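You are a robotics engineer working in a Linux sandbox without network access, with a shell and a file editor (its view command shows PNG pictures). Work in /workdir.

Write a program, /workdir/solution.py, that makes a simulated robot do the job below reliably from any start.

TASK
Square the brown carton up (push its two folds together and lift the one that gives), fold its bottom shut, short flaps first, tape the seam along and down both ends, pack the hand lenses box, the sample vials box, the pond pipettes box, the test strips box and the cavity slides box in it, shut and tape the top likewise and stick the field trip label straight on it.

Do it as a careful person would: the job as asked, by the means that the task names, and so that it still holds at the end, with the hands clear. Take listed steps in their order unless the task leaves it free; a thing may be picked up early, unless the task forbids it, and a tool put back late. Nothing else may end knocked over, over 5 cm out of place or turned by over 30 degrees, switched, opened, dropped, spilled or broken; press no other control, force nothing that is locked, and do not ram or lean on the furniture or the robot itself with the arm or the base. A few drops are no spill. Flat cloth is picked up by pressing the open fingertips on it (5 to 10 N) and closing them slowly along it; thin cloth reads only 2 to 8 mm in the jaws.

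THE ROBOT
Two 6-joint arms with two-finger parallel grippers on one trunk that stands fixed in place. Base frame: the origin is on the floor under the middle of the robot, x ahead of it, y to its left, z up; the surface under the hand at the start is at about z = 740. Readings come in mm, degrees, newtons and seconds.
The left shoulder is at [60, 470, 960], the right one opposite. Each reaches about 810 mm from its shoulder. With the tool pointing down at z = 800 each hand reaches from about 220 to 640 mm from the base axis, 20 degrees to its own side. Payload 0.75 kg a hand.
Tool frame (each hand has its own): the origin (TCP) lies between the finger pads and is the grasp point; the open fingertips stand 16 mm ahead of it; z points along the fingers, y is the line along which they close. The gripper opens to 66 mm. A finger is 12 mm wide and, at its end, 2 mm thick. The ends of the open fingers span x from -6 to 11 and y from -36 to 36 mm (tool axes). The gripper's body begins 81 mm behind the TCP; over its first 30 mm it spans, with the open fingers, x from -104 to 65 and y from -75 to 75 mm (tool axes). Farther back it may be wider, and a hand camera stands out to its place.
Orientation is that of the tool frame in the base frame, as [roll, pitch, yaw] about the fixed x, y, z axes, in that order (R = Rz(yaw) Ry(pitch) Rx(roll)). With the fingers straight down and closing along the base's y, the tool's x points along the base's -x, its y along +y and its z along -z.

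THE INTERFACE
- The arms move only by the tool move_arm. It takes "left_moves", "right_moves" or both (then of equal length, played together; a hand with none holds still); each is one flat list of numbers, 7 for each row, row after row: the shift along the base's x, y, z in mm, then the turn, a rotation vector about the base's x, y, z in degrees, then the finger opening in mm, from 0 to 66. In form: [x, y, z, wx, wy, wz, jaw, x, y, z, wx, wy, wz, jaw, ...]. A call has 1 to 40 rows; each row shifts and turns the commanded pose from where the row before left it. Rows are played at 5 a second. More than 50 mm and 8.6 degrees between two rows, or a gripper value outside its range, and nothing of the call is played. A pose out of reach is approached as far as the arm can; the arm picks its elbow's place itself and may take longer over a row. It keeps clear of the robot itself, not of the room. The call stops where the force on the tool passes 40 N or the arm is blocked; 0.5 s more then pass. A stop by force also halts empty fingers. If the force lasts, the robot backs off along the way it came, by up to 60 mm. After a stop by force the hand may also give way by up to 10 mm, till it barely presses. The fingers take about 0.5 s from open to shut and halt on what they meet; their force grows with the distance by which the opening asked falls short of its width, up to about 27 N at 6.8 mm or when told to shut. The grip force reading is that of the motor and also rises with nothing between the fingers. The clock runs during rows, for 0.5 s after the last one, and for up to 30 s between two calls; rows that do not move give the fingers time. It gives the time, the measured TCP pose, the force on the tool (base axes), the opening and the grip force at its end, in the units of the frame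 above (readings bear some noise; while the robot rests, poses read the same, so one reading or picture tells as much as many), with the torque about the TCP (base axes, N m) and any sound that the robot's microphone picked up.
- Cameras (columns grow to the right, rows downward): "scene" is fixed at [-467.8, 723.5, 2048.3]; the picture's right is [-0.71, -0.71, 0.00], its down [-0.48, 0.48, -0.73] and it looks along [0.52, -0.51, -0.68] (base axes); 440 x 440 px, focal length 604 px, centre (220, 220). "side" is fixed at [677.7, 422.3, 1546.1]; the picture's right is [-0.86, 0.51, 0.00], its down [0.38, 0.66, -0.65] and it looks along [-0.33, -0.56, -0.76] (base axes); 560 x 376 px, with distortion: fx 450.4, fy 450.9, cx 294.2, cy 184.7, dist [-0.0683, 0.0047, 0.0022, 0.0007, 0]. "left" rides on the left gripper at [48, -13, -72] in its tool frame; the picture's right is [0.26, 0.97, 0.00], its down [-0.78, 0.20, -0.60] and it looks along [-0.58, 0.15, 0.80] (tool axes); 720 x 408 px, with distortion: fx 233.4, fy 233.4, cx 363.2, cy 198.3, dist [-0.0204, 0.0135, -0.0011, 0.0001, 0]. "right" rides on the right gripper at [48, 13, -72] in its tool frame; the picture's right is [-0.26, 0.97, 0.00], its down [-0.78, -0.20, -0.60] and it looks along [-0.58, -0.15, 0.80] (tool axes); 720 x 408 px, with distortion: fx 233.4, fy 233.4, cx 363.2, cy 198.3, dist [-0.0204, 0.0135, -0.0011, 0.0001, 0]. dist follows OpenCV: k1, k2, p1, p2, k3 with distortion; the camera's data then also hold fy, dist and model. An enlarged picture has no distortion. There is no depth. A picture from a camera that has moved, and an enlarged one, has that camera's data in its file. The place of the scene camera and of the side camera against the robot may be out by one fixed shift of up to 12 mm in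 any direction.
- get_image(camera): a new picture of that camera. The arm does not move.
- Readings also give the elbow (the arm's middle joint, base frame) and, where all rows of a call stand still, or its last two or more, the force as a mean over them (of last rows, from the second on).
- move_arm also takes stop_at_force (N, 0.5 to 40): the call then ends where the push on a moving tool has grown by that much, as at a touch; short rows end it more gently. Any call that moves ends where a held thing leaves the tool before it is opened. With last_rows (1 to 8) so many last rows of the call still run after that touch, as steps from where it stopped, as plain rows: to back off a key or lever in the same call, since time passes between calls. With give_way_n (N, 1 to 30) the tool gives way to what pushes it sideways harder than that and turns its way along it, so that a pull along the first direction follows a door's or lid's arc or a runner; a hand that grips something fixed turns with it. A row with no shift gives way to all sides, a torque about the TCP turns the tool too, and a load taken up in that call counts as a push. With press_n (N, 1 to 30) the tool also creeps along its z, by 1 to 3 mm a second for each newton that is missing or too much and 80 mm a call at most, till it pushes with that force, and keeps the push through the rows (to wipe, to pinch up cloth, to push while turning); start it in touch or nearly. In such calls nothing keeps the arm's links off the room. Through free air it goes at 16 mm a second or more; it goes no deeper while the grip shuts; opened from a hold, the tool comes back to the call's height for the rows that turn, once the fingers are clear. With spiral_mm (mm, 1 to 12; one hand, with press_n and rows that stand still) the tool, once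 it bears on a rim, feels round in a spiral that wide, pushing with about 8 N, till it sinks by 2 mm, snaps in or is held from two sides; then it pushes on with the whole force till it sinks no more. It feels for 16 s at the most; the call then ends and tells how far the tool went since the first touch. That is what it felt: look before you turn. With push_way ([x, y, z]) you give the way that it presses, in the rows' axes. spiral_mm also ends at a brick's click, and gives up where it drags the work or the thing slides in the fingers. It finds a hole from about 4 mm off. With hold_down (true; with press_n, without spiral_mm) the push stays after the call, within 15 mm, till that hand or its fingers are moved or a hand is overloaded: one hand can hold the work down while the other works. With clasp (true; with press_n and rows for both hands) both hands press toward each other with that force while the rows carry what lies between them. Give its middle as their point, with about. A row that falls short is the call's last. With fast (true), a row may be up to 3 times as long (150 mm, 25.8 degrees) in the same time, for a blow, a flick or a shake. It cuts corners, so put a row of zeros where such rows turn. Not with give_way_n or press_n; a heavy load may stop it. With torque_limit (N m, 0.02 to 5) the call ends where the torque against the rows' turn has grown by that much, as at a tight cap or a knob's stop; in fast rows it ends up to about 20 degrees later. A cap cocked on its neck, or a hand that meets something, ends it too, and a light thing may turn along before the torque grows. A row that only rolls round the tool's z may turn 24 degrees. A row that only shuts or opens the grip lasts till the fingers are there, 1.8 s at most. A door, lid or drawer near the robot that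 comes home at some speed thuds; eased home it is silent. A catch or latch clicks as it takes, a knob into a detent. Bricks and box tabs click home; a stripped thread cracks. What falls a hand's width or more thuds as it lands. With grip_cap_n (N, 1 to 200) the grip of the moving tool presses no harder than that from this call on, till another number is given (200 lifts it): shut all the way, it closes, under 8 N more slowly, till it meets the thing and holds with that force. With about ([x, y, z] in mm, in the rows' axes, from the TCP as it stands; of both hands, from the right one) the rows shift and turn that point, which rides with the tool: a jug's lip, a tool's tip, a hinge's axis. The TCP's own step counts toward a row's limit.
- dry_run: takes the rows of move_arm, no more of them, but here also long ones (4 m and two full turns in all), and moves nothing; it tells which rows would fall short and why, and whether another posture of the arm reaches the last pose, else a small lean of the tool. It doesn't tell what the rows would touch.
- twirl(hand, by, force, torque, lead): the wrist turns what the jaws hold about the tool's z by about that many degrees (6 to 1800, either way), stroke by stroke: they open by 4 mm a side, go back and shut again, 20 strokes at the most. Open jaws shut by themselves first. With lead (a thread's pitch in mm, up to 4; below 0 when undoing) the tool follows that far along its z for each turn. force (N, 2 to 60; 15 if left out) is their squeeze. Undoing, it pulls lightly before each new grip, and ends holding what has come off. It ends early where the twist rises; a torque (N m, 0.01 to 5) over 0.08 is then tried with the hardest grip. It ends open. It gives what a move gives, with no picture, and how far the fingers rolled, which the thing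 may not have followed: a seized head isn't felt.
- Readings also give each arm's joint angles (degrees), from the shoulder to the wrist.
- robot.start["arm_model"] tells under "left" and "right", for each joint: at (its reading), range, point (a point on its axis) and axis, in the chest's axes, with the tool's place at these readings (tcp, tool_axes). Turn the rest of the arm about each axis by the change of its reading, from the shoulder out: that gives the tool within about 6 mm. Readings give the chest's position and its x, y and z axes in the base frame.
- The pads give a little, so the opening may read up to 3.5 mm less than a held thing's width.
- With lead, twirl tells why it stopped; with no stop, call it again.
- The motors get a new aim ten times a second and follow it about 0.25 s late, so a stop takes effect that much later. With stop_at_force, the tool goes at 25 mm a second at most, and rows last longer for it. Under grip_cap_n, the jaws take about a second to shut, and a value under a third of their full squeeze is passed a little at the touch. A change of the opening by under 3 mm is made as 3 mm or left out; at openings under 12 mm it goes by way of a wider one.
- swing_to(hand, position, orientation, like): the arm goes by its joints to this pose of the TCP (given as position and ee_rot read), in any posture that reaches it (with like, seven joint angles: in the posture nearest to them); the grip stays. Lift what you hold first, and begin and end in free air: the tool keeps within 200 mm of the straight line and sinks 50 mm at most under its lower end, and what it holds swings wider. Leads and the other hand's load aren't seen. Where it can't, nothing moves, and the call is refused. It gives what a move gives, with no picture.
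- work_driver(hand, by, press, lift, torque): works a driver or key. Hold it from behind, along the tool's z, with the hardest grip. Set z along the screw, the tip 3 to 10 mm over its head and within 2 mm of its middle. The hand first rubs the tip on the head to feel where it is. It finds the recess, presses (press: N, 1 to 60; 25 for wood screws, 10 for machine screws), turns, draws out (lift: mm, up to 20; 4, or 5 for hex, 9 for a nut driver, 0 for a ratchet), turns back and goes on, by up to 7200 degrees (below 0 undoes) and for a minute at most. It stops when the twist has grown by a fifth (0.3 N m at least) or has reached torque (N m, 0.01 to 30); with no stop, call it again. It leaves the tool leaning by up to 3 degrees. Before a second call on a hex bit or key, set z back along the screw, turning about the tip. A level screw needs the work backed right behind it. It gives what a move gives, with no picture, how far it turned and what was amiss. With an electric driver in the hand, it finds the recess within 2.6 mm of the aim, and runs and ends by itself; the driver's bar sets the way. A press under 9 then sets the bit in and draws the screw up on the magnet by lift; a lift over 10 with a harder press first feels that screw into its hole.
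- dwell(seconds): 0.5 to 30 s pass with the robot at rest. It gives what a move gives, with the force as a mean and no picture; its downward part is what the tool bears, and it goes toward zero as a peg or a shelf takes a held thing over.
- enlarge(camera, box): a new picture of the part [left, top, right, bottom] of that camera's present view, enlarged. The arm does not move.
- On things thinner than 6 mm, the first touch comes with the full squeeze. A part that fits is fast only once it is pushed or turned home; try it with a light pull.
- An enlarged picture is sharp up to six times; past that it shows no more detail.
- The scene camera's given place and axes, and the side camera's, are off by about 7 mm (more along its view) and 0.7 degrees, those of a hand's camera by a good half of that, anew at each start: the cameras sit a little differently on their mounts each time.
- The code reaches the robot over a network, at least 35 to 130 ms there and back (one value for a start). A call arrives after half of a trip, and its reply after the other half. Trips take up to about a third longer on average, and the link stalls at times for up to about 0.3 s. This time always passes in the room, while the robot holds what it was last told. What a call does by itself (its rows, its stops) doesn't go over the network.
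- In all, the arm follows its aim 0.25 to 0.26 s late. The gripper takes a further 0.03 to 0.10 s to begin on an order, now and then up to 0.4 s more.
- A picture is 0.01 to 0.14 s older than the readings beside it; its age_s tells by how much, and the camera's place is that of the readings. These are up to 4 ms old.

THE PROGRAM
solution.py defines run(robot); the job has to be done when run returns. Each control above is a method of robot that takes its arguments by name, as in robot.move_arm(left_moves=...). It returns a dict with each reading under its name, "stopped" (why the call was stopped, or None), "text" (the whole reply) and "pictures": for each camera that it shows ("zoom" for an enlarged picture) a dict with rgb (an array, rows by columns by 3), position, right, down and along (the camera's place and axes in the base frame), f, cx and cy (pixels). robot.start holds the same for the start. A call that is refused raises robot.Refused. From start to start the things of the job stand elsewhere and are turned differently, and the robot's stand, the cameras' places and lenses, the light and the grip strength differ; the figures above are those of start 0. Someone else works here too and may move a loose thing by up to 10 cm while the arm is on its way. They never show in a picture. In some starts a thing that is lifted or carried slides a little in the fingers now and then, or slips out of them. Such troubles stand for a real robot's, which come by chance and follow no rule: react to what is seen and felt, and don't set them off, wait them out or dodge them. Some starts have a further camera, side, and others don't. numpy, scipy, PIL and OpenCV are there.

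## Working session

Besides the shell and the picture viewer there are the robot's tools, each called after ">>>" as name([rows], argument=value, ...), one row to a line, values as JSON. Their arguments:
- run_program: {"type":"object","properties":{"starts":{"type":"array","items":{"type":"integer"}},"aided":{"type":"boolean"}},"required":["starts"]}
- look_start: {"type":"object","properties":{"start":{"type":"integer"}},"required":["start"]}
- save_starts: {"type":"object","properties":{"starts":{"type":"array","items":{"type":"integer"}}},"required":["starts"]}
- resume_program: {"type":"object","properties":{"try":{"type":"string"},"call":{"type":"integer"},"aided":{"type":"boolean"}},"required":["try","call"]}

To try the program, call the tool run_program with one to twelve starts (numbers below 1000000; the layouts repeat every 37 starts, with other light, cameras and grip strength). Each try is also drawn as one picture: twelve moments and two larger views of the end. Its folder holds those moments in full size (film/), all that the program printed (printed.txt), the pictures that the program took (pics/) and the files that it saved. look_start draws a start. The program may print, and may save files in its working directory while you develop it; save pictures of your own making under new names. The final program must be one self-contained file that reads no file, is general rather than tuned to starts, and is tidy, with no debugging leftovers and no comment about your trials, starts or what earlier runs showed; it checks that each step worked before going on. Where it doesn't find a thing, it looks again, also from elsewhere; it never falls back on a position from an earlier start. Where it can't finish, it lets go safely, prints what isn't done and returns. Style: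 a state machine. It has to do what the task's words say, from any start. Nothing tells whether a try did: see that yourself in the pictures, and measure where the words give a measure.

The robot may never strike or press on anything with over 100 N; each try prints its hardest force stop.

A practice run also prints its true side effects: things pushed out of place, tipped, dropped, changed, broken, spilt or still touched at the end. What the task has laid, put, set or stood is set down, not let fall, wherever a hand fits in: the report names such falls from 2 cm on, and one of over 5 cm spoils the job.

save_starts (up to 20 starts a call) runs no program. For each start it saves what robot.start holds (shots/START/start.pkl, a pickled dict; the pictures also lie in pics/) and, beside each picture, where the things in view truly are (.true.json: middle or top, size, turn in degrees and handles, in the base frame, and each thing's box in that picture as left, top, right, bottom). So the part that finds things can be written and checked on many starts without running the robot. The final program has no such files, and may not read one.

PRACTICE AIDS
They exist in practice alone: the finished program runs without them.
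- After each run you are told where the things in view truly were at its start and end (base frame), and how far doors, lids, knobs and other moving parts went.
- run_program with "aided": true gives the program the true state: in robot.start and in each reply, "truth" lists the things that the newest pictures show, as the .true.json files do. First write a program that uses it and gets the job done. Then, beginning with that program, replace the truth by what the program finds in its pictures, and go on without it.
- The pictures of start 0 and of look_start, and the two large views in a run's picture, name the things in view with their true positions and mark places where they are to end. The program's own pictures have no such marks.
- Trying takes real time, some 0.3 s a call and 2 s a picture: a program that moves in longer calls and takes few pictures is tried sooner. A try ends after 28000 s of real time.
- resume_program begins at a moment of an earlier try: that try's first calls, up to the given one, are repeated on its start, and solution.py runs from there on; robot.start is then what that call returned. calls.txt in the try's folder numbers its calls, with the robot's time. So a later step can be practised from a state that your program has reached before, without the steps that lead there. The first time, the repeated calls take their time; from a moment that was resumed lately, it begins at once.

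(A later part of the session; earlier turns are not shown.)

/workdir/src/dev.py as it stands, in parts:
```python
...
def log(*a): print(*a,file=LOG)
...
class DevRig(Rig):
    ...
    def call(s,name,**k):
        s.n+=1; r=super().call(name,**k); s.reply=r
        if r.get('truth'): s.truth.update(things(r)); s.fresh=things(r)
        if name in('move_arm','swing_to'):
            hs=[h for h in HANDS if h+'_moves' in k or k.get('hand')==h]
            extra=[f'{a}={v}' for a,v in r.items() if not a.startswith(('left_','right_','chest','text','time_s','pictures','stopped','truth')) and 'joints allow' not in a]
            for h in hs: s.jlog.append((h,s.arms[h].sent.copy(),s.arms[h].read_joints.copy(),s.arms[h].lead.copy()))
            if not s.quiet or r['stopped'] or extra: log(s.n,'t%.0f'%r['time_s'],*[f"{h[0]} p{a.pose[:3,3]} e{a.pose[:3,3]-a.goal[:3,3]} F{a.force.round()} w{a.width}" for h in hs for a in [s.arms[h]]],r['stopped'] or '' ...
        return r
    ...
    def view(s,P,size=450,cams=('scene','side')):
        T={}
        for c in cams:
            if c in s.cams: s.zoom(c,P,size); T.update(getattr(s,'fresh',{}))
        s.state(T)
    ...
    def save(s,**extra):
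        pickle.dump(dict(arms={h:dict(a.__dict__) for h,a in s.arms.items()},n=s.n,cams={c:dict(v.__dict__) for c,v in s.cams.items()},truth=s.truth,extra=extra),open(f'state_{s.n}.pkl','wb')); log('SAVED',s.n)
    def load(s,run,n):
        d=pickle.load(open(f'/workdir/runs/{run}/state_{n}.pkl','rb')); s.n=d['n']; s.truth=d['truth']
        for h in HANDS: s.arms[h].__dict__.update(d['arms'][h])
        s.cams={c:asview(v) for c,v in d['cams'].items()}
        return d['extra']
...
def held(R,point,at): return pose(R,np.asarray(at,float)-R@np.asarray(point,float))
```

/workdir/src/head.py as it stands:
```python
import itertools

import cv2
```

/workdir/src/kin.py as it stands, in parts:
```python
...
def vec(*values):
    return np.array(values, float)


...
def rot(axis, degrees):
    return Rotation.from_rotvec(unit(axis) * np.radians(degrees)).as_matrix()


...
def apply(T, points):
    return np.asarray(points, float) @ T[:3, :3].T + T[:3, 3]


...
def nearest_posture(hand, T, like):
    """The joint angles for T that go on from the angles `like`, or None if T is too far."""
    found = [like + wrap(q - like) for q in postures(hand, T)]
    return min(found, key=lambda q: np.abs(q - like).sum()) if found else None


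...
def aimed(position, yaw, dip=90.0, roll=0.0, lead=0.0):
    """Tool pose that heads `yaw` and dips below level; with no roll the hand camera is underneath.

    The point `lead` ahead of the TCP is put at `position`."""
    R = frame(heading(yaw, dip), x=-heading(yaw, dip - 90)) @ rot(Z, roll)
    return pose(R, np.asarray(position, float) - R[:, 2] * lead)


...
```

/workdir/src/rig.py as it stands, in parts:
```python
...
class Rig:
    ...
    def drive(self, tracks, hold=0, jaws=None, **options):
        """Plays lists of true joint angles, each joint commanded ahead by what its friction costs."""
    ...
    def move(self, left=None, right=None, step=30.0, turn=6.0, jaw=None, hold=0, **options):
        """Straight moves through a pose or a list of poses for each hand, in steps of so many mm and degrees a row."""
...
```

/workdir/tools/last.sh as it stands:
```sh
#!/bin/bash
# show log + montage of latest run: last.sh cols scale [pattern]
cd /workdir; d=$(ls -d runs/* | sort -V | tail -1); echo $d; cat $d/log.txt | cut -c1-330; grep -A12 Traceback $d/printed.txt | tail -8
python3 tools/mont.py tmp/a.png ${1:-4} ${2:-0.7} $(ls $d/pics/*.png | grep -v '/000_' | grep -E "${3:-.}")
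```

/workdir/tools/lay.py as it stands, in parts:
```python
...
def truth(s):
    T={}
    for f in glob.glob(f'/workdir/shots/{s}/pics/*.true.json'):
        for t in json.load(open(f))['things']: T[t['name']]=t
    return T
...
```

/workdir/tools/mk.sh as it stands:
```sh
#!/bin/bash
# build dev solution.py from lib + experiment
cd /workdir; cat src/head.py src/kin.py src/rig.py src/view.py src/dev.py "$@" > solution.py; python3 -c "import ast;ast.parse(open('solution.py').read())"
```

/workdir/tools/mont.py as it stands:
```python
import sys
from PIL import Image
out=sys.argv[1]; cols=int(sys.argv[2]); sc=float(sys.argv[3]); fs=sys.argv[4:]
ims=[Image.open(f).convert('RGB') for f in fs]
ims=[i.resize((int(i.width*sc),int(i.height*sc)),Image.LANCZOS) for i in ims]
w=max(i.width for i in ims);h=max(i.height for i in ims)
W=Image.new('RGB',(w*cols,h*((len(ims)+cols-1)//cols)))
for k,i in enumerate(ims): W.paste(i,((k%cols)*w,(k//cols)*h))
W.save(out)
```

```bash
cd /workdir && tools/last.sh 4 0.6 | sed "s/, 'red tape gun'.*}//"
```

```text
runs/025_start8
34 t57 l p[359.7 -38.6 775.5] e[-0.3 -0.4  6.9] F[-1.  2.  4.] w66.1 r p[ 356.7 -368.9  776. ] e[-3.3 -0.1  7.4] F[-2. -0.  7.] w65.0 stopped in row 6 (right hand): the force on the tool passed its limit at 44 N (the readings are from after the stop); the commanded pose is now the measured one stops so far=1, the hardest at 44 N
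touch [364.1 -20.6 743.7] [ 360.4 -386.6  743.9]
SAVED 34
35 t58 l p[359.7 -39.  775.2] e[-0.3  0.2  5.6] F[-2.  2.  3.] w66.1 r p[ 356.8 -368.8  776.2] e[-3.2 -1.   6.5] F[-1. -1.  6.] w65.2 stopped in row 2 (right hand): the force on the tool passed its limit at 43 N (the readings are from after the stop); the commanded pose is now the measured one stops so far=2, the hardest at 44 N
36 t59 l p[359.2 -39.  774.9] e[-0.8  0.1 -0.7] F[-0.  2.  2.] w65.8 r p[ 361.2 -368.3  779.9] e[ 1.2 -0.5 -1.7] F[-0.  0. -7.] w66.1  stops so far=2, the hardest at 44 N
37 t60 l p[361.8 -44.3 775.1] e[ 1.8  2.9 -0.5] F[-6. 11.  7.] w66.1 r p[ 362.4 -359.8  780.4] e[ 2.4 -0.9 -1.2] F[ 3. -1. -5.] w66.1  stops so far=2, the hardest at 44 N
4 10 placed [366.8 -26.  743.6] [ 367.5 -378.2  749. ]
38 t62 l p[364.5 -47.3 774.9] e[ 8.5  8.9 -0.7] F[-10.  19.  11.] w66.1 r p[ 365.7 -359.6  780. ] e[  5.7 -11.7  -1.7] F[ 3. -8. -3.] w66.1  stops so far=2, the hardest at 44 N
 pushed [369.1 -28.7 743.5] [ 370.5 -378.3  748.7]
39 t64 r p[ 366.4 -358.6  797.3] e[  6.4 -13.8  -2.3] F[ 4. -7. -6.] w66.1  stops so far=2, the hardest at 44 N
 lifted [369.3 -28.8 743.4] [ 371.1 -377.5  766.1] [-8.8 17.5 10.4] [ 3.7 -7.4 -6.4]
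   TRUTH {'brown carton': ([392.0, -133.0, 749.0], -90.0, 3)} Bb=0 Bt=0 Bw=178 Fb=0 Ft=0 Lb=0 Lt=0 Lw=2
41 t65 l p[363.  -45.6 775. ] e[ 3.   1.6 -0.6] F[  8. -10.  -4.] w65.8 r p[ 361.  -359.6  778.2] e[ 1.  -0.7 -3.4] F[-2.  0.  3.] w66.1  stops so far=2, the hardest at 44 N
42 t66 l p[359.5 -37.8 775.4] e[-0.5 -1.7 -0.2] F[  8. -10.  -4.] w65.8 r p[ 359.9 -370.2  777.9] e[-0.1  0.7 -3.7] F[-5.  1.  3.] w66.1  stops so far=2, the hardest at 44 N
   TRUTH {'brown carton': ([391.0, -133.0, 743.0], -91.0, 0)} Bb=0 Bt=0 Bw=178 Fb=-0 Ft=-0 Lb=0 Lt=0 Lw=2
44 t68 l p[363.6 -39.3 775.1] e[ 0.6 -0.6  5.5] F[-10.  14.  13.] w66.1 r p[ 361.2 -370.9  775. ] e[ 4.7 -3.5  5.4] F[-6. -8. 33.] w64.4  stops so far=2, the hardest at 44 N
45 t69 l p[363.  -39.4 775.2] e[ 0.  -0.7  1.5] F[-6.  4. -0.] w65.8 r p[ 355.7 -368.4  779.8] e[-0.8 -1.  -1.8] F[ 5.  0. -8.] w66.1  stops so far=2, the hardest at 44 N
46 t70 l p[365.7 -43.7 775.1] e[2.9 3.  1.5] F[-7. 12.  8.] w66.1 r p[ 356.1 -359.3  780.4] e[-0.7 -1.  -1.2] F[ 5. -1. -6.] w66.1  stops so far=2, the hardest at 44 N
2 10 placed [370.5 -25.6 743.5] [ 361.1 -377.5  748.8]
47 t72 l p[369.1 -47.2 774.8] e[10.5  8.5  1.2] F[-10.  21.  15.] w66.1 r p[ 359.5 -359.5  779.5] e[  2.6 -12.1  -2.2] F[  1. -10.  -1.] w66.1  stops so far=2, the hardest at 44 N
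 pushed [373.7 -28.7 743.3] [ 363.9 -378.1  748. ]
48 t74 r p[ 361.4 -358.8  795.9] e[  4.4 -14.4  -3.7] F[ 6. -9. -7.] w66.1  stops so far=2, the hardest at 44 N
 lifted [373.8 -28.8 743.3] [ 366.  -377.7  764.7] [-10.   19.9  14.7] [ 5.7 -9.2 -7.3]
   TRUTH {'brown carton': ([395.0, -133.0, 748.0], -91.0, 3)} Bb=0 Bt=0 Bw=178 Fb=0 Ft=0 Lb=0 Lt=0 Lw=2
50 t75 l p[367.9 -46.3 775.1] e[5.1 0.4 1.5] F[  9. -10.  -3.] w65.8 r p[ 354.2 -360.5  778.3] e[-2.5 -2.1 -3.3] F[-2.  1.  4.] w66.1  stops so far=2, the hardest at 44 N
51 t76 l p[363.5 -38.2 775.4] e[ 0.5 -2.5  1.8] F[  8. -11.  -3.] w65.5 r p[ 353.7 -371.4  777.7] e[-2.8 -1.  -3.9] F[-2.  1.  3.] w66.1  stops so far=2, the hardest at 44 N
   TRUTH {'brown carton': ([393.0, -134.0, 743.0], -92.0, 0)} Bb=0 Bt=0 Bw=178 Fb=0 Ft=0 Lb=0 Lt=0 Lw=2
53 t78 l p[366.4 -40.1 774.9] e[-0.6 -0.8  5.3] F[-10.  15.  14.] w66.1 r p[ 354.5 -372.1  774.8] e[ 0.4 -4.3  5.1] F[-9. -9. 35.] w64.4  stops so far=2, the hardest at 44 N
54 t79 l p[366.5 -39.6 775.2] e[-0.4 -0.2 -2.5] F[ 1. -3. -6.] w65.8 r p[ 352.2 -368.4  779.7] e[-2.  -0.6 -1.9] F[ 5.  0. -6.] w66.1  stops so far=2, the hardest at 44 N
55 t80 l p[366.1 -45.8 775.1] e[-0.5  1.5 -2.5] F[-6.  9.  4.] w66.1 r p[ 352.9 -360.   780.1] e[-1.6 -1.1 -1.5] F[ 0. -2. -4.] w66.1  stops so far=2, the hardest at 44 N
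6 10 placed [371.4 -27.5 743.6] [ 357.7 -378.2  748.5]
56 t82 l p[369.9 -47.9 774.9] e[ 7.5  8.3 -2.7] F[-10.  18.  10.] w66.1 r p[ 357.  -359.7  778.8] e[  2.1 -11.9  -2.8] F[-2. -8. -2.] w66.1  stops so far=2, the hardest at 44 N
 pushed [374.6 -29.3 743.5] [ 361.5 -378.4  747.4]
57 t83 r p[ 353.5 -349.6  796. ] e[-1.5 -4.7 -3.6] F[ 0. -1. -8.] w66.1  stops so far=2, the hardest at 44 N
 lifted [374.8 -30.8 743.7] [ 358.2 -368.1  764.6] [-5.1 11.   6.7] [ 0.1 -1.  -7.5]
   TRUTH {'brown carton': ([396.0, -136.0, 752.0], -92.0, 5)} Bb=0 Bt=0 Bw=178 Fb=0 Ft=0 Lb=0 Lt=0 Lw=2
59 t85 l p[366.7 -47.3 775.1] e[ 0.1 -0.  -2.5] F[  7. -10.  -5.] w65.8 r p[ 352.4 -359.   777.8] e[-2.1 -0.1 -3.9] F[-1. -0.  3.] w66.1  stops so far=2, the hardest at 44 N
60 t86 l p[365.2 -37.2 775.3] e[-1.8 -0.8 -2.3] F[  8. -11.  -6.] w65.8 r p[ 351.3 -371.4  777.2] e[-2.7 -0.6 -4.4] F[-3.  1.  4.] w66.1  stops so far=2, the hardest at 44 N
   TRUTH {'brown carton': ([392.0, -152.0, 745.0], -91.0, 1)} Bb=0 Bt=0 Bw=178 Fb=0 Ft=0 Lb=0 Lt=0 Lw=2
62 t88 l p[374.2 -51.5 774.9] e[10.3  6.3  5.2] F[-7. 14. 12.] w66.1 r p[ 351.6 -375.6  774.8] e[-6.  10.8  5.1] F[-18.   6.  34.] w63.0  stops so far=2, the hardest at 44 N
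63 t89 l p[363.4 -58.4 775. ] e[-0.6 -0.7 -0.6] F[ 4. -4. -5.] w65.8 r p[ 356.1 -387.6  777.6] e[-1.5 -1.2 -1. ] F[ 2. -0. -6.] w66.1  stops so far=2, the hardest at 44 N
64 t91 l p[366.3 -63.4 775.1] e[ 2.5  2.3 -0.5] F[-7. 10.  5.] w66.1 r p[ 358.6 -379.9  777.7] e[ 0.8 -2.5 -0.9] F[ 4. -1. -5.] w66.1  stops so far=2, the hardest at 44 N
4 7 placed [371.3 -45.  743.6] [ 363.6 -398.1  746.1]
65 t92 l p[368.6 -66.6 774.8] e[ 8.9  8.1 -0.8] F[-8. 17. 10.] w66.1 r p[ 361.2 -377.   776.5] e[  3.3 -10.6  -2.2] F[ 6. -7. -7.] w66.1  stops so far=2, the hardest at 44 N
 pushed [373.4 -48.1 743.4] [ 366.  -395.6  745.1]
66 t94 r p[ 357.8 -368.4  793.7] e[-0.2 -5.  -2.9] F[ 3. -3. -7.] w66.1  stops so far=2, the hardest at 44 N
 lifted [373.4 -49.2 743.5] [ 362.4 -386.8  762.2] [-2.7  8.   6.2] [ 3.1 -3.  -6.7]
   TRUTH {'brown carton': ([394.0, -154.0, 752.0], -91.0, 5)} Bb=0 Bt=0 Bw=178 Fb=0 Ft=0 Lb=0 Lt=0 Lw=2
68 t95 l p[365.6 -64.9 774.7] e[ 1.8  0.8 -0.9] F[  8. -12.  -4.] w65.8 r p[ 355.2 -377.3  775.7] e[-2.5  0.1 -2.9] F[-6.  1. 10.] w65.5  stops so far=2, the hardest at 44 N
69 t96 l p[362.9 -55.6 775. ] e[-1.1 -0.9 -0.6] F[  8. -12.  -5.] w65.8 r p[ 356.3 -390.4  774.8] e[-1.2 -1.  -3.8] F[-5.  2.  4.] w66.1  stops so far=2, the hardest at 44 N
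   TRUTH {'brown carton': ([393.0, -159.0, 743.0], -91.0, 0)} Bb=0 Bt=0 Bw=178 Fb=0 Ft=0 Lb=0 Lt=0 Lw=2
71 t98 l p[368.2 -61.9 774.8] e[3.2 2.8 5.1] F[-10.  18.  16.] w66.1 r p[ 357.9 -391.7  773.2] e[-0.7  1.7  3.6] F[-14.  -1.  30.] w63.8  stops so far=2, the hardest at 44 N
72 t99 l p[365.8 -64.6 775.6] e[ 0.8  0.1 -0. ] F[ 4. -6. -4.] w66.1 r p[ 360.8 -394.8  781. ] e[ 2.2 -1.5 -2.7] F[ 5.  1. -8.] w66.1  stops so far=2, the hardest at 44 N
73 t101 l p[367.2 -70.7 774.9] e[ 2.4  2.1 -0.7] F[-7. 11.  6.] w66.1 r p[ 358.9 -385.4  781.5] e[ 0.2 -1.  -2.2] F[ 6. -3. -6.] w66.1  stops so far=2, the hardest at 44 N
4 12 placed [372.2 -52.3 743.4] [ 364.  -403.7  749.9]
74 t102 l p[369.3 -72.6 774.9] e[ 8.6  9.  -0.7] F[-6. 15.  9.] w66.1 r p[ 361.6 -385.   780.8] e[  2.6 -11.6  -2.8] F[ 4. -8. -3.] w66.1  stops so far=2, the hardest at 44 N
 pushed [374.1 -54.1 743.5] [ 366.2 -403.6  749.4]
75 t104 r p[ 361.5 -384.   797.8] e[  2.5 -13.6  -3.8] F[ 4. -8. -7.] w66.1  stops so far=2, the hardest at 44 N
 lifted [374.1 -54.2 743.5] [ 366.  -403.   766.6] [-6.6 14.3 10. ] [ 3.9 -8.3 -6.8]
   TRUTH {'brown carton': ([395.0, -159.0, 748.0], -91.0, 3)} Bb=0 Bt=0 Bw=178 Fb=0 Ft=0 Lb=0 Lt=0 Lw=2
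77 t105 l p[367.6 -71.  774.9] e[ 2.8  1.8 -0.7] F[  9. -12.  -4.] w65.8 r p[ 356.2 -385.1  779.4] e[-2.5 -0.7 -4.2] F[-5.  1.  3.] w66.1  stops so far=2, the hardest at 44 N
78 t106 l p[364.3 -62.6 775. ] e[-0.7 -0.9 -0.6] F[  8. -12.  -5.] w65.8 r p[ 357.2 -396.6  779.8] e[-1.4 -0.2 -3.9] F[-6.  2.  3.] w66.1  stops so far=2, the hardest at 44 N
   TRUTH {'brown carton': ([393.0, -159.0, 743.0], -92.0, 0)} Bb=0 Bt=0 Bw=178 Fb=0 Ft=0 Lb=0 Lt=0 Lw=2
80 t108 l p[368.9 -64.4 775.2] e[ 2.  -0.1  5.5] F[-10.  17.  15.] w66.1 r p[ 357.3 -397.1  773.4] e[ 3.1 -4.3  3.8] F[-4. -7. 28.] w64.7  stops so far=2, the hardest at 44 N
81 t109 l p[368.4 -64.3 775.1] e[1.4 0.1 1.5] F[-3.  4.  2.] w65.5 r p[ 353.6 -394.2  776.4] e[-0.5 -1.3 -2.2] F[ 5. -0. -6.] w66.1  stops so far=2, the hardest at 44 N
82 t111 l p[370.8 -69.1 775. ] e[4.2 3.2 1.4] F[-6. 11.  8.] w66.1 r p[ 354.6 -385.6  776.7] e[ 0.1 -1.7 -1.9] F[ 7. -2. -5.] w66.1  stops so far=2, the hardest at 44 N
2 7 placed [375.8 -50.8 743.5] [ 359.7 -403.8  745.1]
83 t112 l p[373.5 -72.7 774.8] e[11.1  8.5  1.2] F[-10.  19.  11.] w66.1 r p[ 358.1 -382.8  775.8] e[ 3.3 -9.9 -2.9] F[ 6. -7. -6.] w66.1  stops so far=2, the hardest at 44 N
 pushed [378.2 -54.1 743.4] [ 362.8 -401.4  744.4]
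84 t114 r p[ 355.5 -374.9  793.3] e[ 0.5 -5.  -3.3] F[ 5. -2. -8.] w66.1  stops so far=2, the hardest at 44 N
 lifted [378.2 -55.2 743.5] [ 360.3 -393.3  761.8] [-5.7 12.9  8.6] [ 5.3 -2.5 -7.7]
   TRUTH {'brown carton': ([395.0, -160.0, 751.0], -92.0, 4)} Bb=0 Bt=0 Bw=178 Fb=0 Ft=0 Lb=0 Lt=0 Lw=2
86 t115 l p[371.7 -72.2 774.9] e[5.  0.2 1.2] F[  8. -13.  -4.] w65.8 r p[ 352.3 -383.   775.4] e[-2.2  0.8 -3.2] F[-8. -1. 14.] w65.0  stops so far=2, the hardest at 44 N
87 t116 l p[367.7 -63.3 775.2] e[ 0.7 -2.   1.6] F[  7. -12.  -3.] w65.5 r p[ 352.8 -396.6  774.3] e[-1.3 -0.7 -4.3] F[-4.  2.  3.] w65.8  stops so far=2, the hardest at 44 N
   TRUTH {'brown carton': ([394.0, -165.0, 743.0], -92.0, 0)} Bb=0 Bt=0 Bw=178 Fb=0 Ft=0 Lb=0 Lt=0 Lw=2
```

View /workdir/tmp/a.png

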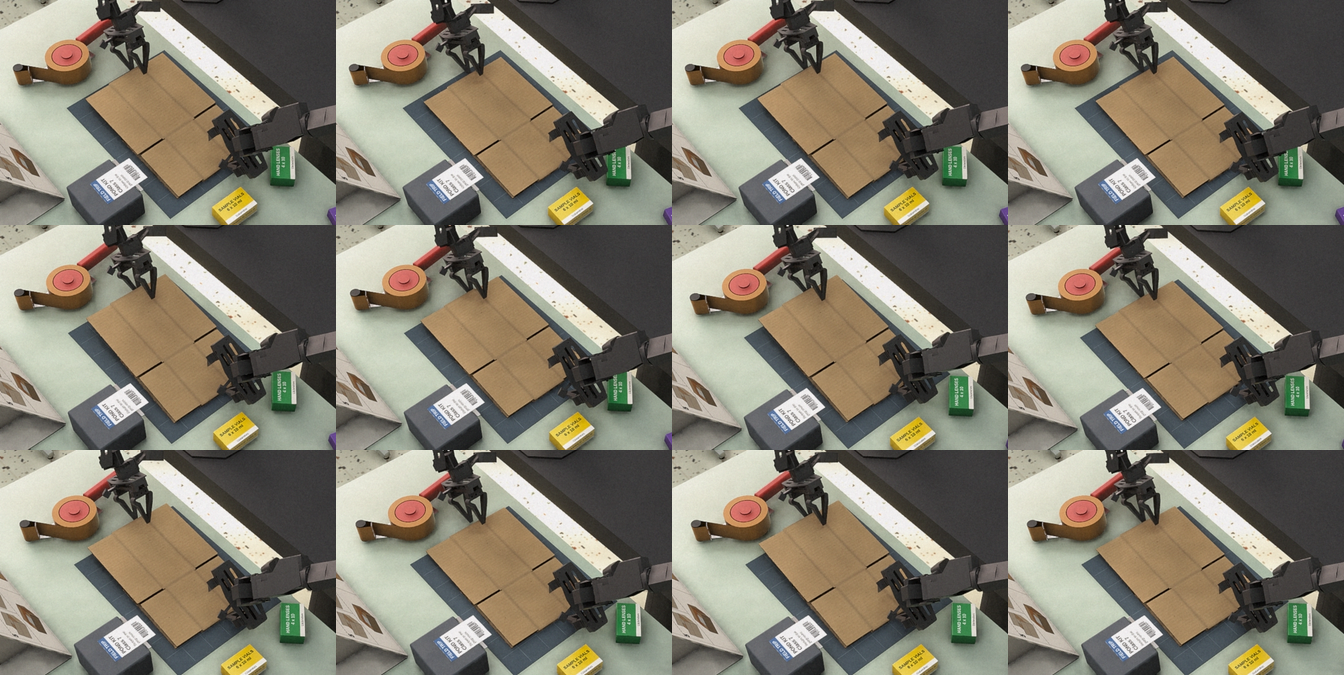

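```bash
cd /workdir && sed -i "s/and 'joints allow' not in a\]/and 'joints allow' not in a and 'stops so far' not in a]/" src/dev.py && cat > exp/e15.py <<'EOF'
def run(robot):
    g=DevRig(robot); g.load('025_start8',34); g.quiet=True
    RL=aimed((0,0,0),-90,55,90)[:3,:3]; RR=aimed((0,0,0),90,55,-90)[:3,:3]
    tl=vec(5,-33*np.sign(RL[2,1]),15.5); tr=vec(5,-33*np.sign(RR[2,1]),15.5)
    C=vec(390,-133,743.6); yaw=-90
    def P(u,v,w): return C+rot(Z,yaw)@vec(u,v,w)
    L=lambda u,w,v=-25: held(RL,tl,P(u,v,w))
    R=lambda u,w,v=-25: held(RR,tr,P(u,v,w))
    tips=lambda: vec(apply(g.left.pose,tl)[2],apply(g.right.pose,tr)[2])-743.6
    for wl,wr in ((3.5,9),(2,9),(2,11),(0.5,9),(5.5,11)):
        c=vec(wl,wr)
        g.move(left=L(-112,c[0]),right=R(253,c[1]),step=3)
        for k in range(4):
            g.move(left=L(-107+k*0.5,c[0]),right=R(248-k*0.5,c[1]),step=3)
            e=vec(wl,wr)-tips()
            if abs(e).max()<0.6: break
            c+=e*0.8
        z0=tips()
        g.move(left=L(-91,c[0],-31),right=R(229,c[1]),step=4,hold=1); z1=tips()
        g.move(right=R(226,c[1]+18),step=4,hold=1); log(wl,wr,k,z0,z1,tips(),g.left.force,g.right.force); g.view(P(70,0,40),520,('side',))
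        g.move(right=R(244,c[1]),left=L(-104,c[0]),step=6); g.move(right=R(256,c[1]),left=L(-115,c[0]),step=6,hold=1); g.view(P(70,0,40),520,('side',))
        t=g.truth['brown carton']; C=vec(*t['centre'][:2],743.6); yaw=t['yaw']
EOF
tools/mk.sh exp/e15.py
```

```text
(no output)
```

>>> resume_program(try="025_start8", call=34, aided=true)

```text
start 8: the program ran to its end; ended at 110 s after 52 calls; force stops 1, the hardest at 44 N; side effects: none; picture: runs/026_start8/film.png
truly, at the start (base frame, mm): brown carton middle [390.0, -133.0, 743.0], turned -90.0 degrees; hand lenses box middle [283.0, 62.0, 756.0], turned -134.0 degrees; brown carton inside top [350.0, -133.0, 815.0], turned -90.0 degrees; sample vials box middle [438.0, 75.0, 757.0], turned 179.0 degrees; pond pipettes box middle [421.0, 240.0, 754.0], turned -88.0 degrees; test strips box middle [286.0, 250.0, 753.0], turned -109.0 degrees; cavity slides box middle [590.0, 115.0, 751.0], turned 120.0 degrees; field trip label middle [598.0, -108.0, 815.0], turned -90.0 degrees; brown carton back wall middle [390.0, -273.0, 752.0], turned to 178.0 degrees (shut 90.0, open 0.0); brown carton back top flap middle [471.0, -273.0, 752.0], turned to 0.0 degrees (shut 90.0, open 0.0); brown carton front top flap middle [471.0, -133.0, 743.0], turned to 0.0 degrees (shut 90.0, open 0.0); brown carton left wall middle [390.0, -98.0, 750.0], turned to 2.0 degrees (shut 90.0, open 0.0); brown carton back bottom flap middle [309.0, -273.0, 752.0], turned to 0.0 degrees (shut 90.0, open 0.0); brown carton left top flap middle [467.0, -98.0, 750.0], turned to 0.0 degrees (shut 90.0, open 0.0); brown carton front bottom flap middle [309.0, -133.0, 743.0], turned to 0.0 degrees (shut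 90.0, open 0.0); brown carton left bottom flap middle [313.0, -98.0, 750.0], turned to 0.0 degrees (shut 90.0, open 0.0)
truly, at the end (base frame, mm): brown carton middle [398.0, -120.0, 743.0], turned -93.0 degrees; hand lenses box middle [283.0, 62.0, 756.0], turned -134.0 degrees; brown carton inside top [359.0, -118.0, 815.0], turned -93.0 degrees; sample vials box middle [438.0, 75.0, 757.0], turned 179.0 degrees; pond pipettes box middle [421.0, 240.0, 754.0], turned -88.0 degrees; test strips box middle [286.0, 250.0, 753.0], turned -109.0 degrees; cavity slides box middle [590.0, 115.0, 751.0], turned 120.0 degrees; field trip label middle [598.0, -108.0, 815.0], turned -90.0 degrees; brown carton left wall middle [400.0, -85.0, 750.0], turned to 2.0 degrees (shut 90.0, open 0.0); brown carton left bottom flap middle [323.0, -81.0, 750.0], turned to 0.0 degrees (shut 90.0, open 0.0); brown carton right wall middle [389.0, -295.0, 746.0], turned to 2.0 degrees (shut 90.0, open 0.0); brown carton right bottom flap middle [311.0, -291.0, 746.0], turned to 0.0 degrees (shut 90.0, open 0.0); brown carton front bottom flap middle [317.0, -116.0, 743.0], turned to 0.0 degrees (shut 90.0, open 0.0); brown carton back wall middle [391.0, -260.0, 752.0], turned to 178.0 degrees (shut 90.0, open 0.0); brown carton left top flap middle [477.0, -89.0, 750.0], turned to 0.0 degrees (shut 90.0, open 0.0); brown carton back bottom flap middle [309.0, -255.0, 752.0], turned to 0.0 degrees (shut 90.0, open 0.0)
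truly, parts that move: brown carton back wall turns from 90 (shut) to 0 (open) degrees: 178 at the start, 170.9 to 178 on the way, 178 at the end; brown carton back top flap turns from 90 (shut) to 0 (open) degrees: 0 at the start, 0 to 0 on the way, 0 at the end; brown carton front top flap turns from 90 (shut) to 0 (open) degrees: 0 at the start, 0 to 0 on the way, 0 at the end; brown carton left wall turns from 90 (shut) to 0 (open) degrees: 2 at the start, 2 to 9.1 on the way, 2 at the end; brown carton back bottom flap turns from 90 (shut) to 0 (open) degrees: 0 at the start, 0 to 0 on the way, 0 at the end; brown carton left top flap turns from 90 (shut) to 0 (open) degrees: 0 at the start, 0 to 0 on the way, 0 at the end; brown carton front bottom flap turns from 90 (shut) to 0 (open) degrees: 0 at the start, 0 to 0 on the way, 0 at the end; brown carton left bottom flap turns from 90 (shut) to 0 (open) degrees: 0 at the start, 0 to 0 on the way, 0 at the end
```

```bash
cd /workdir && tools/last.sh 4 0.6 | sed "s/, 'red tape gun'.*}//"
```

```text
runs/026_start8
3.5 9 0 [3.7 8.5] [-0.1  7.9] [-0.1 25. ] [-9.3 20.2  9. ] [  1.2 -10.7  -6.7]
   TRUTH {'brown carton': ([394.0, -134.0, 743.0], -90.0, 0)} Bb=0 Bt=0 Bw=171 Fb=0 Lb=0 Lt=0 Lw=9 Rt=-0
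   TRUTH {'brown carton': ([393.0, -132.0, 743.0], -91.0, 0)} Bb=0 Bt=0 Bw=178 Fb=-0 Ft=0 Lb=0 Lt=0 Lw=2
2 9 3 [0.9 9.5] [0.3 8.8] [ 0.1 25.7] [-8.7 17.5  6.2] [ 0.6 -9.9 -5.9]
   TRUTH {'brown carton': ([397.0, -131.0, 748.0], -91.0, 3)} Bb=0 Bt=0 Bw=178 Fb=0 Ft=0 Lb=0 Lt=0 Lw=2
   TRUTH {'brown carton': ([394.0, -129.0, 743.0], -91.0, 0)} Bb=0 Bt=0 Bw=178 Fb=0 Ft=0 Lb=0 Lt=0 Lw=2
2 11 3 [ 2.6 13.3] [-0.1  8.8] [-0.2 27.8] [-5.1  9.2  4.6] [-0.2 -0.6 -6.9]
   TRUTH {'brown carton': ([394.0, -134.0, 747.0], -90.0, 2)} Bb=0 Bt=0 Bw=178 Fb=0 Ft=0 Lb=0 Lt=0 Lw=2
   TRUTH {'brown carton': ([394.0, -135.0, 743.0], -90.0, 0)} Bb=0 Bt=0 Bw=178 Fb=-0 Ft=-0 Lb=0 Lt=0 Lw=2
0.5 9 3 [-0.1 11.6] [-0.4  5.9] [-0.4 24.4] [-9.2 20.9 12.5] [  2.8 -11.3  -6.4]
   TRUTH {'brown carton': ([397.0, -135.0, 749.0], -90.0, 3)} Bb=0 Bt=0 Bw=178 Fb=0 Ft=0 Lb=0 Lt=0 Lw=2
   TRUTH {'brown carton': ([395.0, -134.0, 743.0], -91.0, 0)} Bb=0 Bt=0 Bw=178 Fb=0 Ft=0 Lb=0 Lt=0 Lw=2
5.5 11 3 [ 3.1 11.2] [11.8 11.4] [11.8 28.2] [-5.8  8.4  2.7] [ 1.  -0.8 -7.6]
   TRUTH {'brown carton': ([398.0, -120.0, 743.0], -93.0, 0)} Bb=0 Bt=0 Bw=178 Fb=0 Ft=0 Lb=0 Lt=0 Lw=2
   TRUTH {'brown carton': ([398.0, -120.0, 743.0], -93.0, 0)} Bb=0 Bt=0 Bw=178 Fb=0 Ft=0 Lb=0 Lt=0 Lw=2
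```

```bash
cd /workdir && cat > exp/e16.py <<'EOF'
def run(robot):
    g=DevRig(robot); g.load('025_start8',34); g.quiet=True
    RL=aimed((0,0,0),-90,55,90)[:3,:3]; RR=aimed((0,0,0),90,55,-90)[:3,:3]
    tl=vec(5,-33*np.sign(RL[2,1]),15.5); tr=vec(5,-33*np.sign(RR[2,1]),15.5)
    C=vec(390,-133,743.6); yaw=-90
    def P(u,v,w): return C+rot(Z,yaw)@vec(u,v,w)
    L=lambda u,w,v=-25: held(RL,tl,P(u,v,w))
    R=lambda u,w,v=-25: held(RR,tr,P(u,v,w))
    c=vec(3.5,9)
    g.move(left=L(-112,c[0]),right=R(253,c[1]),step=3)
    g.move(left=L(-107,c[0]),right=R(248,c[1]),step=3)
    g.move(left=L(-91,c[0],-31),right=R(229,c[1]),step=4,hold=1)
    g.move(right=R(226,c[1]+18),step=4,hold=1); g.view(P(70,0,40),520,('side',))
    g.quiet=False
    at=lambda a,sq: R(105+140*np.cos(np.radians(a))-sq,4+140*np.sin(np.radians(a)))
    g.move(right=[at(a,15) for a in (15,20,25)],step=8,hold=1); g.view(P(70,0,40),520,('side',)); g.save()
    tl0=tl*(1,0,1); L0=lambda u,w,v=-25,dip=55: held(aimed((0,0,0),-90,dip,90)[:3,:3],tl0,P(u,v,w))
    js=np.linspace(66,0,9)[1:]
    g.drive({'left':[nearest_posture('left',held(RL,tl*(1,j/66,1),P(-97,-28,2)),g.left.goal_joints) for j in js]},jaws={'left':js})
    g.view(P(70,0,40),520,('side',))
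    for top in (45,70,88):
        g.move(right=[at(a,8) for a in np.linspace(top-20,top,5)],step=12,hold=1); g.view(P(70,0,60),520,('side',))
    g.save()
    for top in (70,55,40):
        g.move(right=[at(a,0) for a in np.linspace(top+12,top,4)],step=12,hold=1); g.view(P(70,0,60),520,('side',))
EOF
tools/mk.sh exp/e16.py
```

```text
(no output)
```

>>> resume_program(try="025_start8", call=34, aided=true)

```text
start 8: the program ran to its end; ended at 80 s after 21 calls; force stops 1, the hardest at 44 N; side effects: pond box right is still touched; pond box back is still touched; pond box left is still touched; picture: runs/027_start8/film.png
truly, at the start (base frame, mm): brown carton middle [390.0, -133.0, 743.0], turned -90.0 degrees; hand lenses box middle [283.0, 62.0, 756.0], turned -134.0 degrees; brown carton inside top [350.0, -133.0, 815.0], turned -90.0 degrees; sample vials box middle [438.0, 75.0, 757.0], turned 179.0 degrees; pond pipettes box middle [421.0, 240.0, 754.0], turned -88.0 degrees; test strips box middle [286.0, 250.0, 753.0], turned -109.0 degrees; cavity slides box middle [590.0, 115.0, 751.0], turned 120.0 degrees; field trip label middle [598.0, -108.0, 815.0], turned -90.0 degrees; brown carton back wall middle [390.0, -273.0, 752.0], turned to 178.0 degrees (shut 90.0, open 0.0); brown carton back top flap middle [471.0, -273.0, 752.0], turned to 0.0 degrees (shut 90.0, open 0.0); brown carton front top flap middle [471.0, -133.0, 743.0], turned to 0.0 degrees (shut 90.0, open 0.0); brown carton left wall middle [390.0, -98.0, 750.0], turned to 2.0 degrees (shut 90.0, open 0.0); brown carton back bottom flap middle [309.0, -273.0, 752.0], turned to 0.0 degrees (shut 90.0, open 0.0); brown carton left top flap middle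 [467.0, -98.0, 750.0], turned to 0.0 degrees (shut 90.0, open 0.0); brown carton front bottom flap middle [309.0, -133.0, 743.0], turned to 0.0 degrees (shut 90.0, open 0.0); brown carton left bottom flap middle [313.0, -98.0, 750.0], turned to 0.0 degrees (shut 90.0, open 0.0)
truly, at the end (base frame, mm): brown carton middle [394.0, -139.0, 743.0], turned -91.0 degrees; hand lenses box middle [283.0, 62.0, 756.0], turned -134.0 degrees; brown carton inside top [355.0, -139.0, 815.0], turned -91.0 degrees; sample vials box middle [438.0, 75.0, 757.0], turned 179.0 degrees; pond pipettes box middle [421.0, 240.0, 754.0], turned -88.0 degrees; test strips box middle [286.0, 250.0, 753.0], turned -109.0 degrees; cavity slides box middle [590.0, 115.0, 751.0], turned 120.0 degrees; field trip label middle [598.0, -108.0, 815.0], turned -90.0 degrees; brown carton left wall middle [395.0, -87.0, 791.0], turned to 39.6 degrees (shut 90.0, open 0.0); brown carton left bottom flap middle [318.0, -86.0, 791.0], turned to 0.0 degrees (shut 90.0, open 0.0); brown carton right wall middle [392.0, -299.0, 788.0], turned to 39.6 degrees (shut 90.0, open 0.0); brown carton back wall middle [393.0, -247.0, 836.0], turned to 140.4 degrees (shut 90.0, open 0.0); brown carton right bottom flap middle [314.0, -298.0, 788.0], turned to -0.0 degrees (shut 90.0, open 0.0); brown carton back bottom flap middle [311.0, -246.0, 836.0], turned to 0.0 degrees (shut 90.0, open 0.0); brown carton front bottom flap middle [313.0, -138.0, 744.0], turned to 0.9 degrees (shut 90.0, open 0.0); brown carton left top flap middle [472.0, -88.0, 791.0], turned to 0.0 degrees (shut 90.0, open 0.0)
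truly, parts that move: brown carton back wall turns from 90 (shut) to 0 (open) degrees: 178 at the start, 93.3 to 178 on the way, 140.4 at the end; brown carton back top flap turns from 90 (shut) to 0 (open) degrees: 0 at the start, 0 to 0 on the way, 0 at the end; brown carton front top flap turns from 90 (shut) to 0 (open) degrees: 0 at the start, 0 to 0 on the way, 0 at the end; brown carton left wall turns from 90 (shut) to 0 (open) degrees: 2 at the start, 2 to 86.7 on the way, 39.6 at the end; brown carton back bottom flap turns from 90 (shut) to 0 (open) degrees: 0 at the start, 0 to 0 on the way, 0 at the end; brown carton left top flap turns from 90 (shut) to 0 (open) degrees: 0 at the start, 0 to 0 on the way, 0 at the end; brown carton front bottom flap turns from 90 (shut) to 0 (open) degrees: 0 at the start, 0 to 0.9 on the way, 0.9 at the end; brown carton left bottom flap turns from 90 (shut) to 0 (open) degrees: 0 at the start, 0 to 0 on the way, 0 at the end
```

```bash
cd /workdir && tools/last.sh 3 0.7 | sed "s/, 'red tape gun'.*}//"
```

```text
runs/027_start8
   TRUTH {'brown carton': ([394.0, -134.0, 743.0], -90.0, 0)} Bb=0 Bt=0 Bw=171 Fb=0 Lb=0 Lt=0 Lw=9 Rt=-0
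40 t64 r p[ 365.5 -346.9  836.7] e[  5.5 -15.1  -1.7] F[-1. -9. -5.] w66.1 
   TRUTH {'brown carton': ([393.0, -134.0, 743.0], -90.0, 0)} Bb=0 Bt=0 Bw=155 Fb=0 Lb=0 Lt=0 Lw=25 Rt=-0
SAVED 41
42 t67 l p[373.1 -20.6 762.4] e[16.1  6.5  4.1] F[ 8. -3.  0.] w0.0 
   TRUTH {'brown carton': ([399.0, -135.0, 743.0], -92.0, 0)} Bb=0 Bt=0 Bw=154 Fb=0 Lb=0 Lt=0 Lw=26 Rt=-0
44 t69 r p[ 362.8 -318.6  877.9] e[ 2.8 -7.7 -0.3] F[-2. -2. -4.] w66.1 
   TRUTH {'brown carton': ([398.0, -135.0, 743.0], -92.0, 0)} Bb=0 Bt=0 Bw=134 Fb=0 Lb=0 Lt=0 Lw=46 Rt=-0
46 t72 r p[ 364.4 -265.2  912.1] e[ 4.4 -5.5  1.3] F[ 1. -3. -0.] w66.1 
   TRUTH {'brown carton': ([398.0, -136.0, 743.0], -92.0, 0)} Bb=0 Bt=0 Bw=108 Fb=0 Lb=0 Lt=0 Lw=72 Rt=-0
48 t75 r p[ 369.7 -234.1  918.5] e[  9.7 -17.3  -0.7] F[ -8. -15.  14.] w66.1 
   TRUTH {'brown carton': ([397.0, -140.0, 743.0], -90.0, 0)} Bb=0 Bt=0 Bw=93 Fb=0 Lb=0 Lt=0 Lw=87 Rt=-0
SAVED 49
50 t77 r p[ 364.5 -270.5  912.3] e[ 4.5 -2.7  1.5] F[ 7.  0. -0.] w66.1 
   TRUTH {'brown carton': ([395.0, -141.0, 744.0], -91.0, 0)} Bb=0 Bt=0 Bw=108 Fb=1 Lb=0 Lt=0 Lw=72 Rt=-0
52 t78 r p[ 364.8 -307.1  892.8] e[ 4.8 -6.9 -1.2] F[ 1. -4.  9.] w66.1 
   TRUTH {'brown carton': ([394.0, -140.0, 743.0], -91.0, 0)} Bb=0 Bt=0 Bw=125 Fb=1 Lb=0 Lt=0 Lw=55 Rt=-0
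54 t80 r p[ 363.9 -333.1  867.3] e[ 3.9 -6.  -1.9] F[ 2. -4.  6.] w66.1 
   TRUTH {'brown carton': ([394.0, -139.0, 743.0], -91.0, 0)} Bb=0 Bt=0 Bw=140 Fb=1 Lb=0 Lt=0 Lw=40 Rt=-0
```

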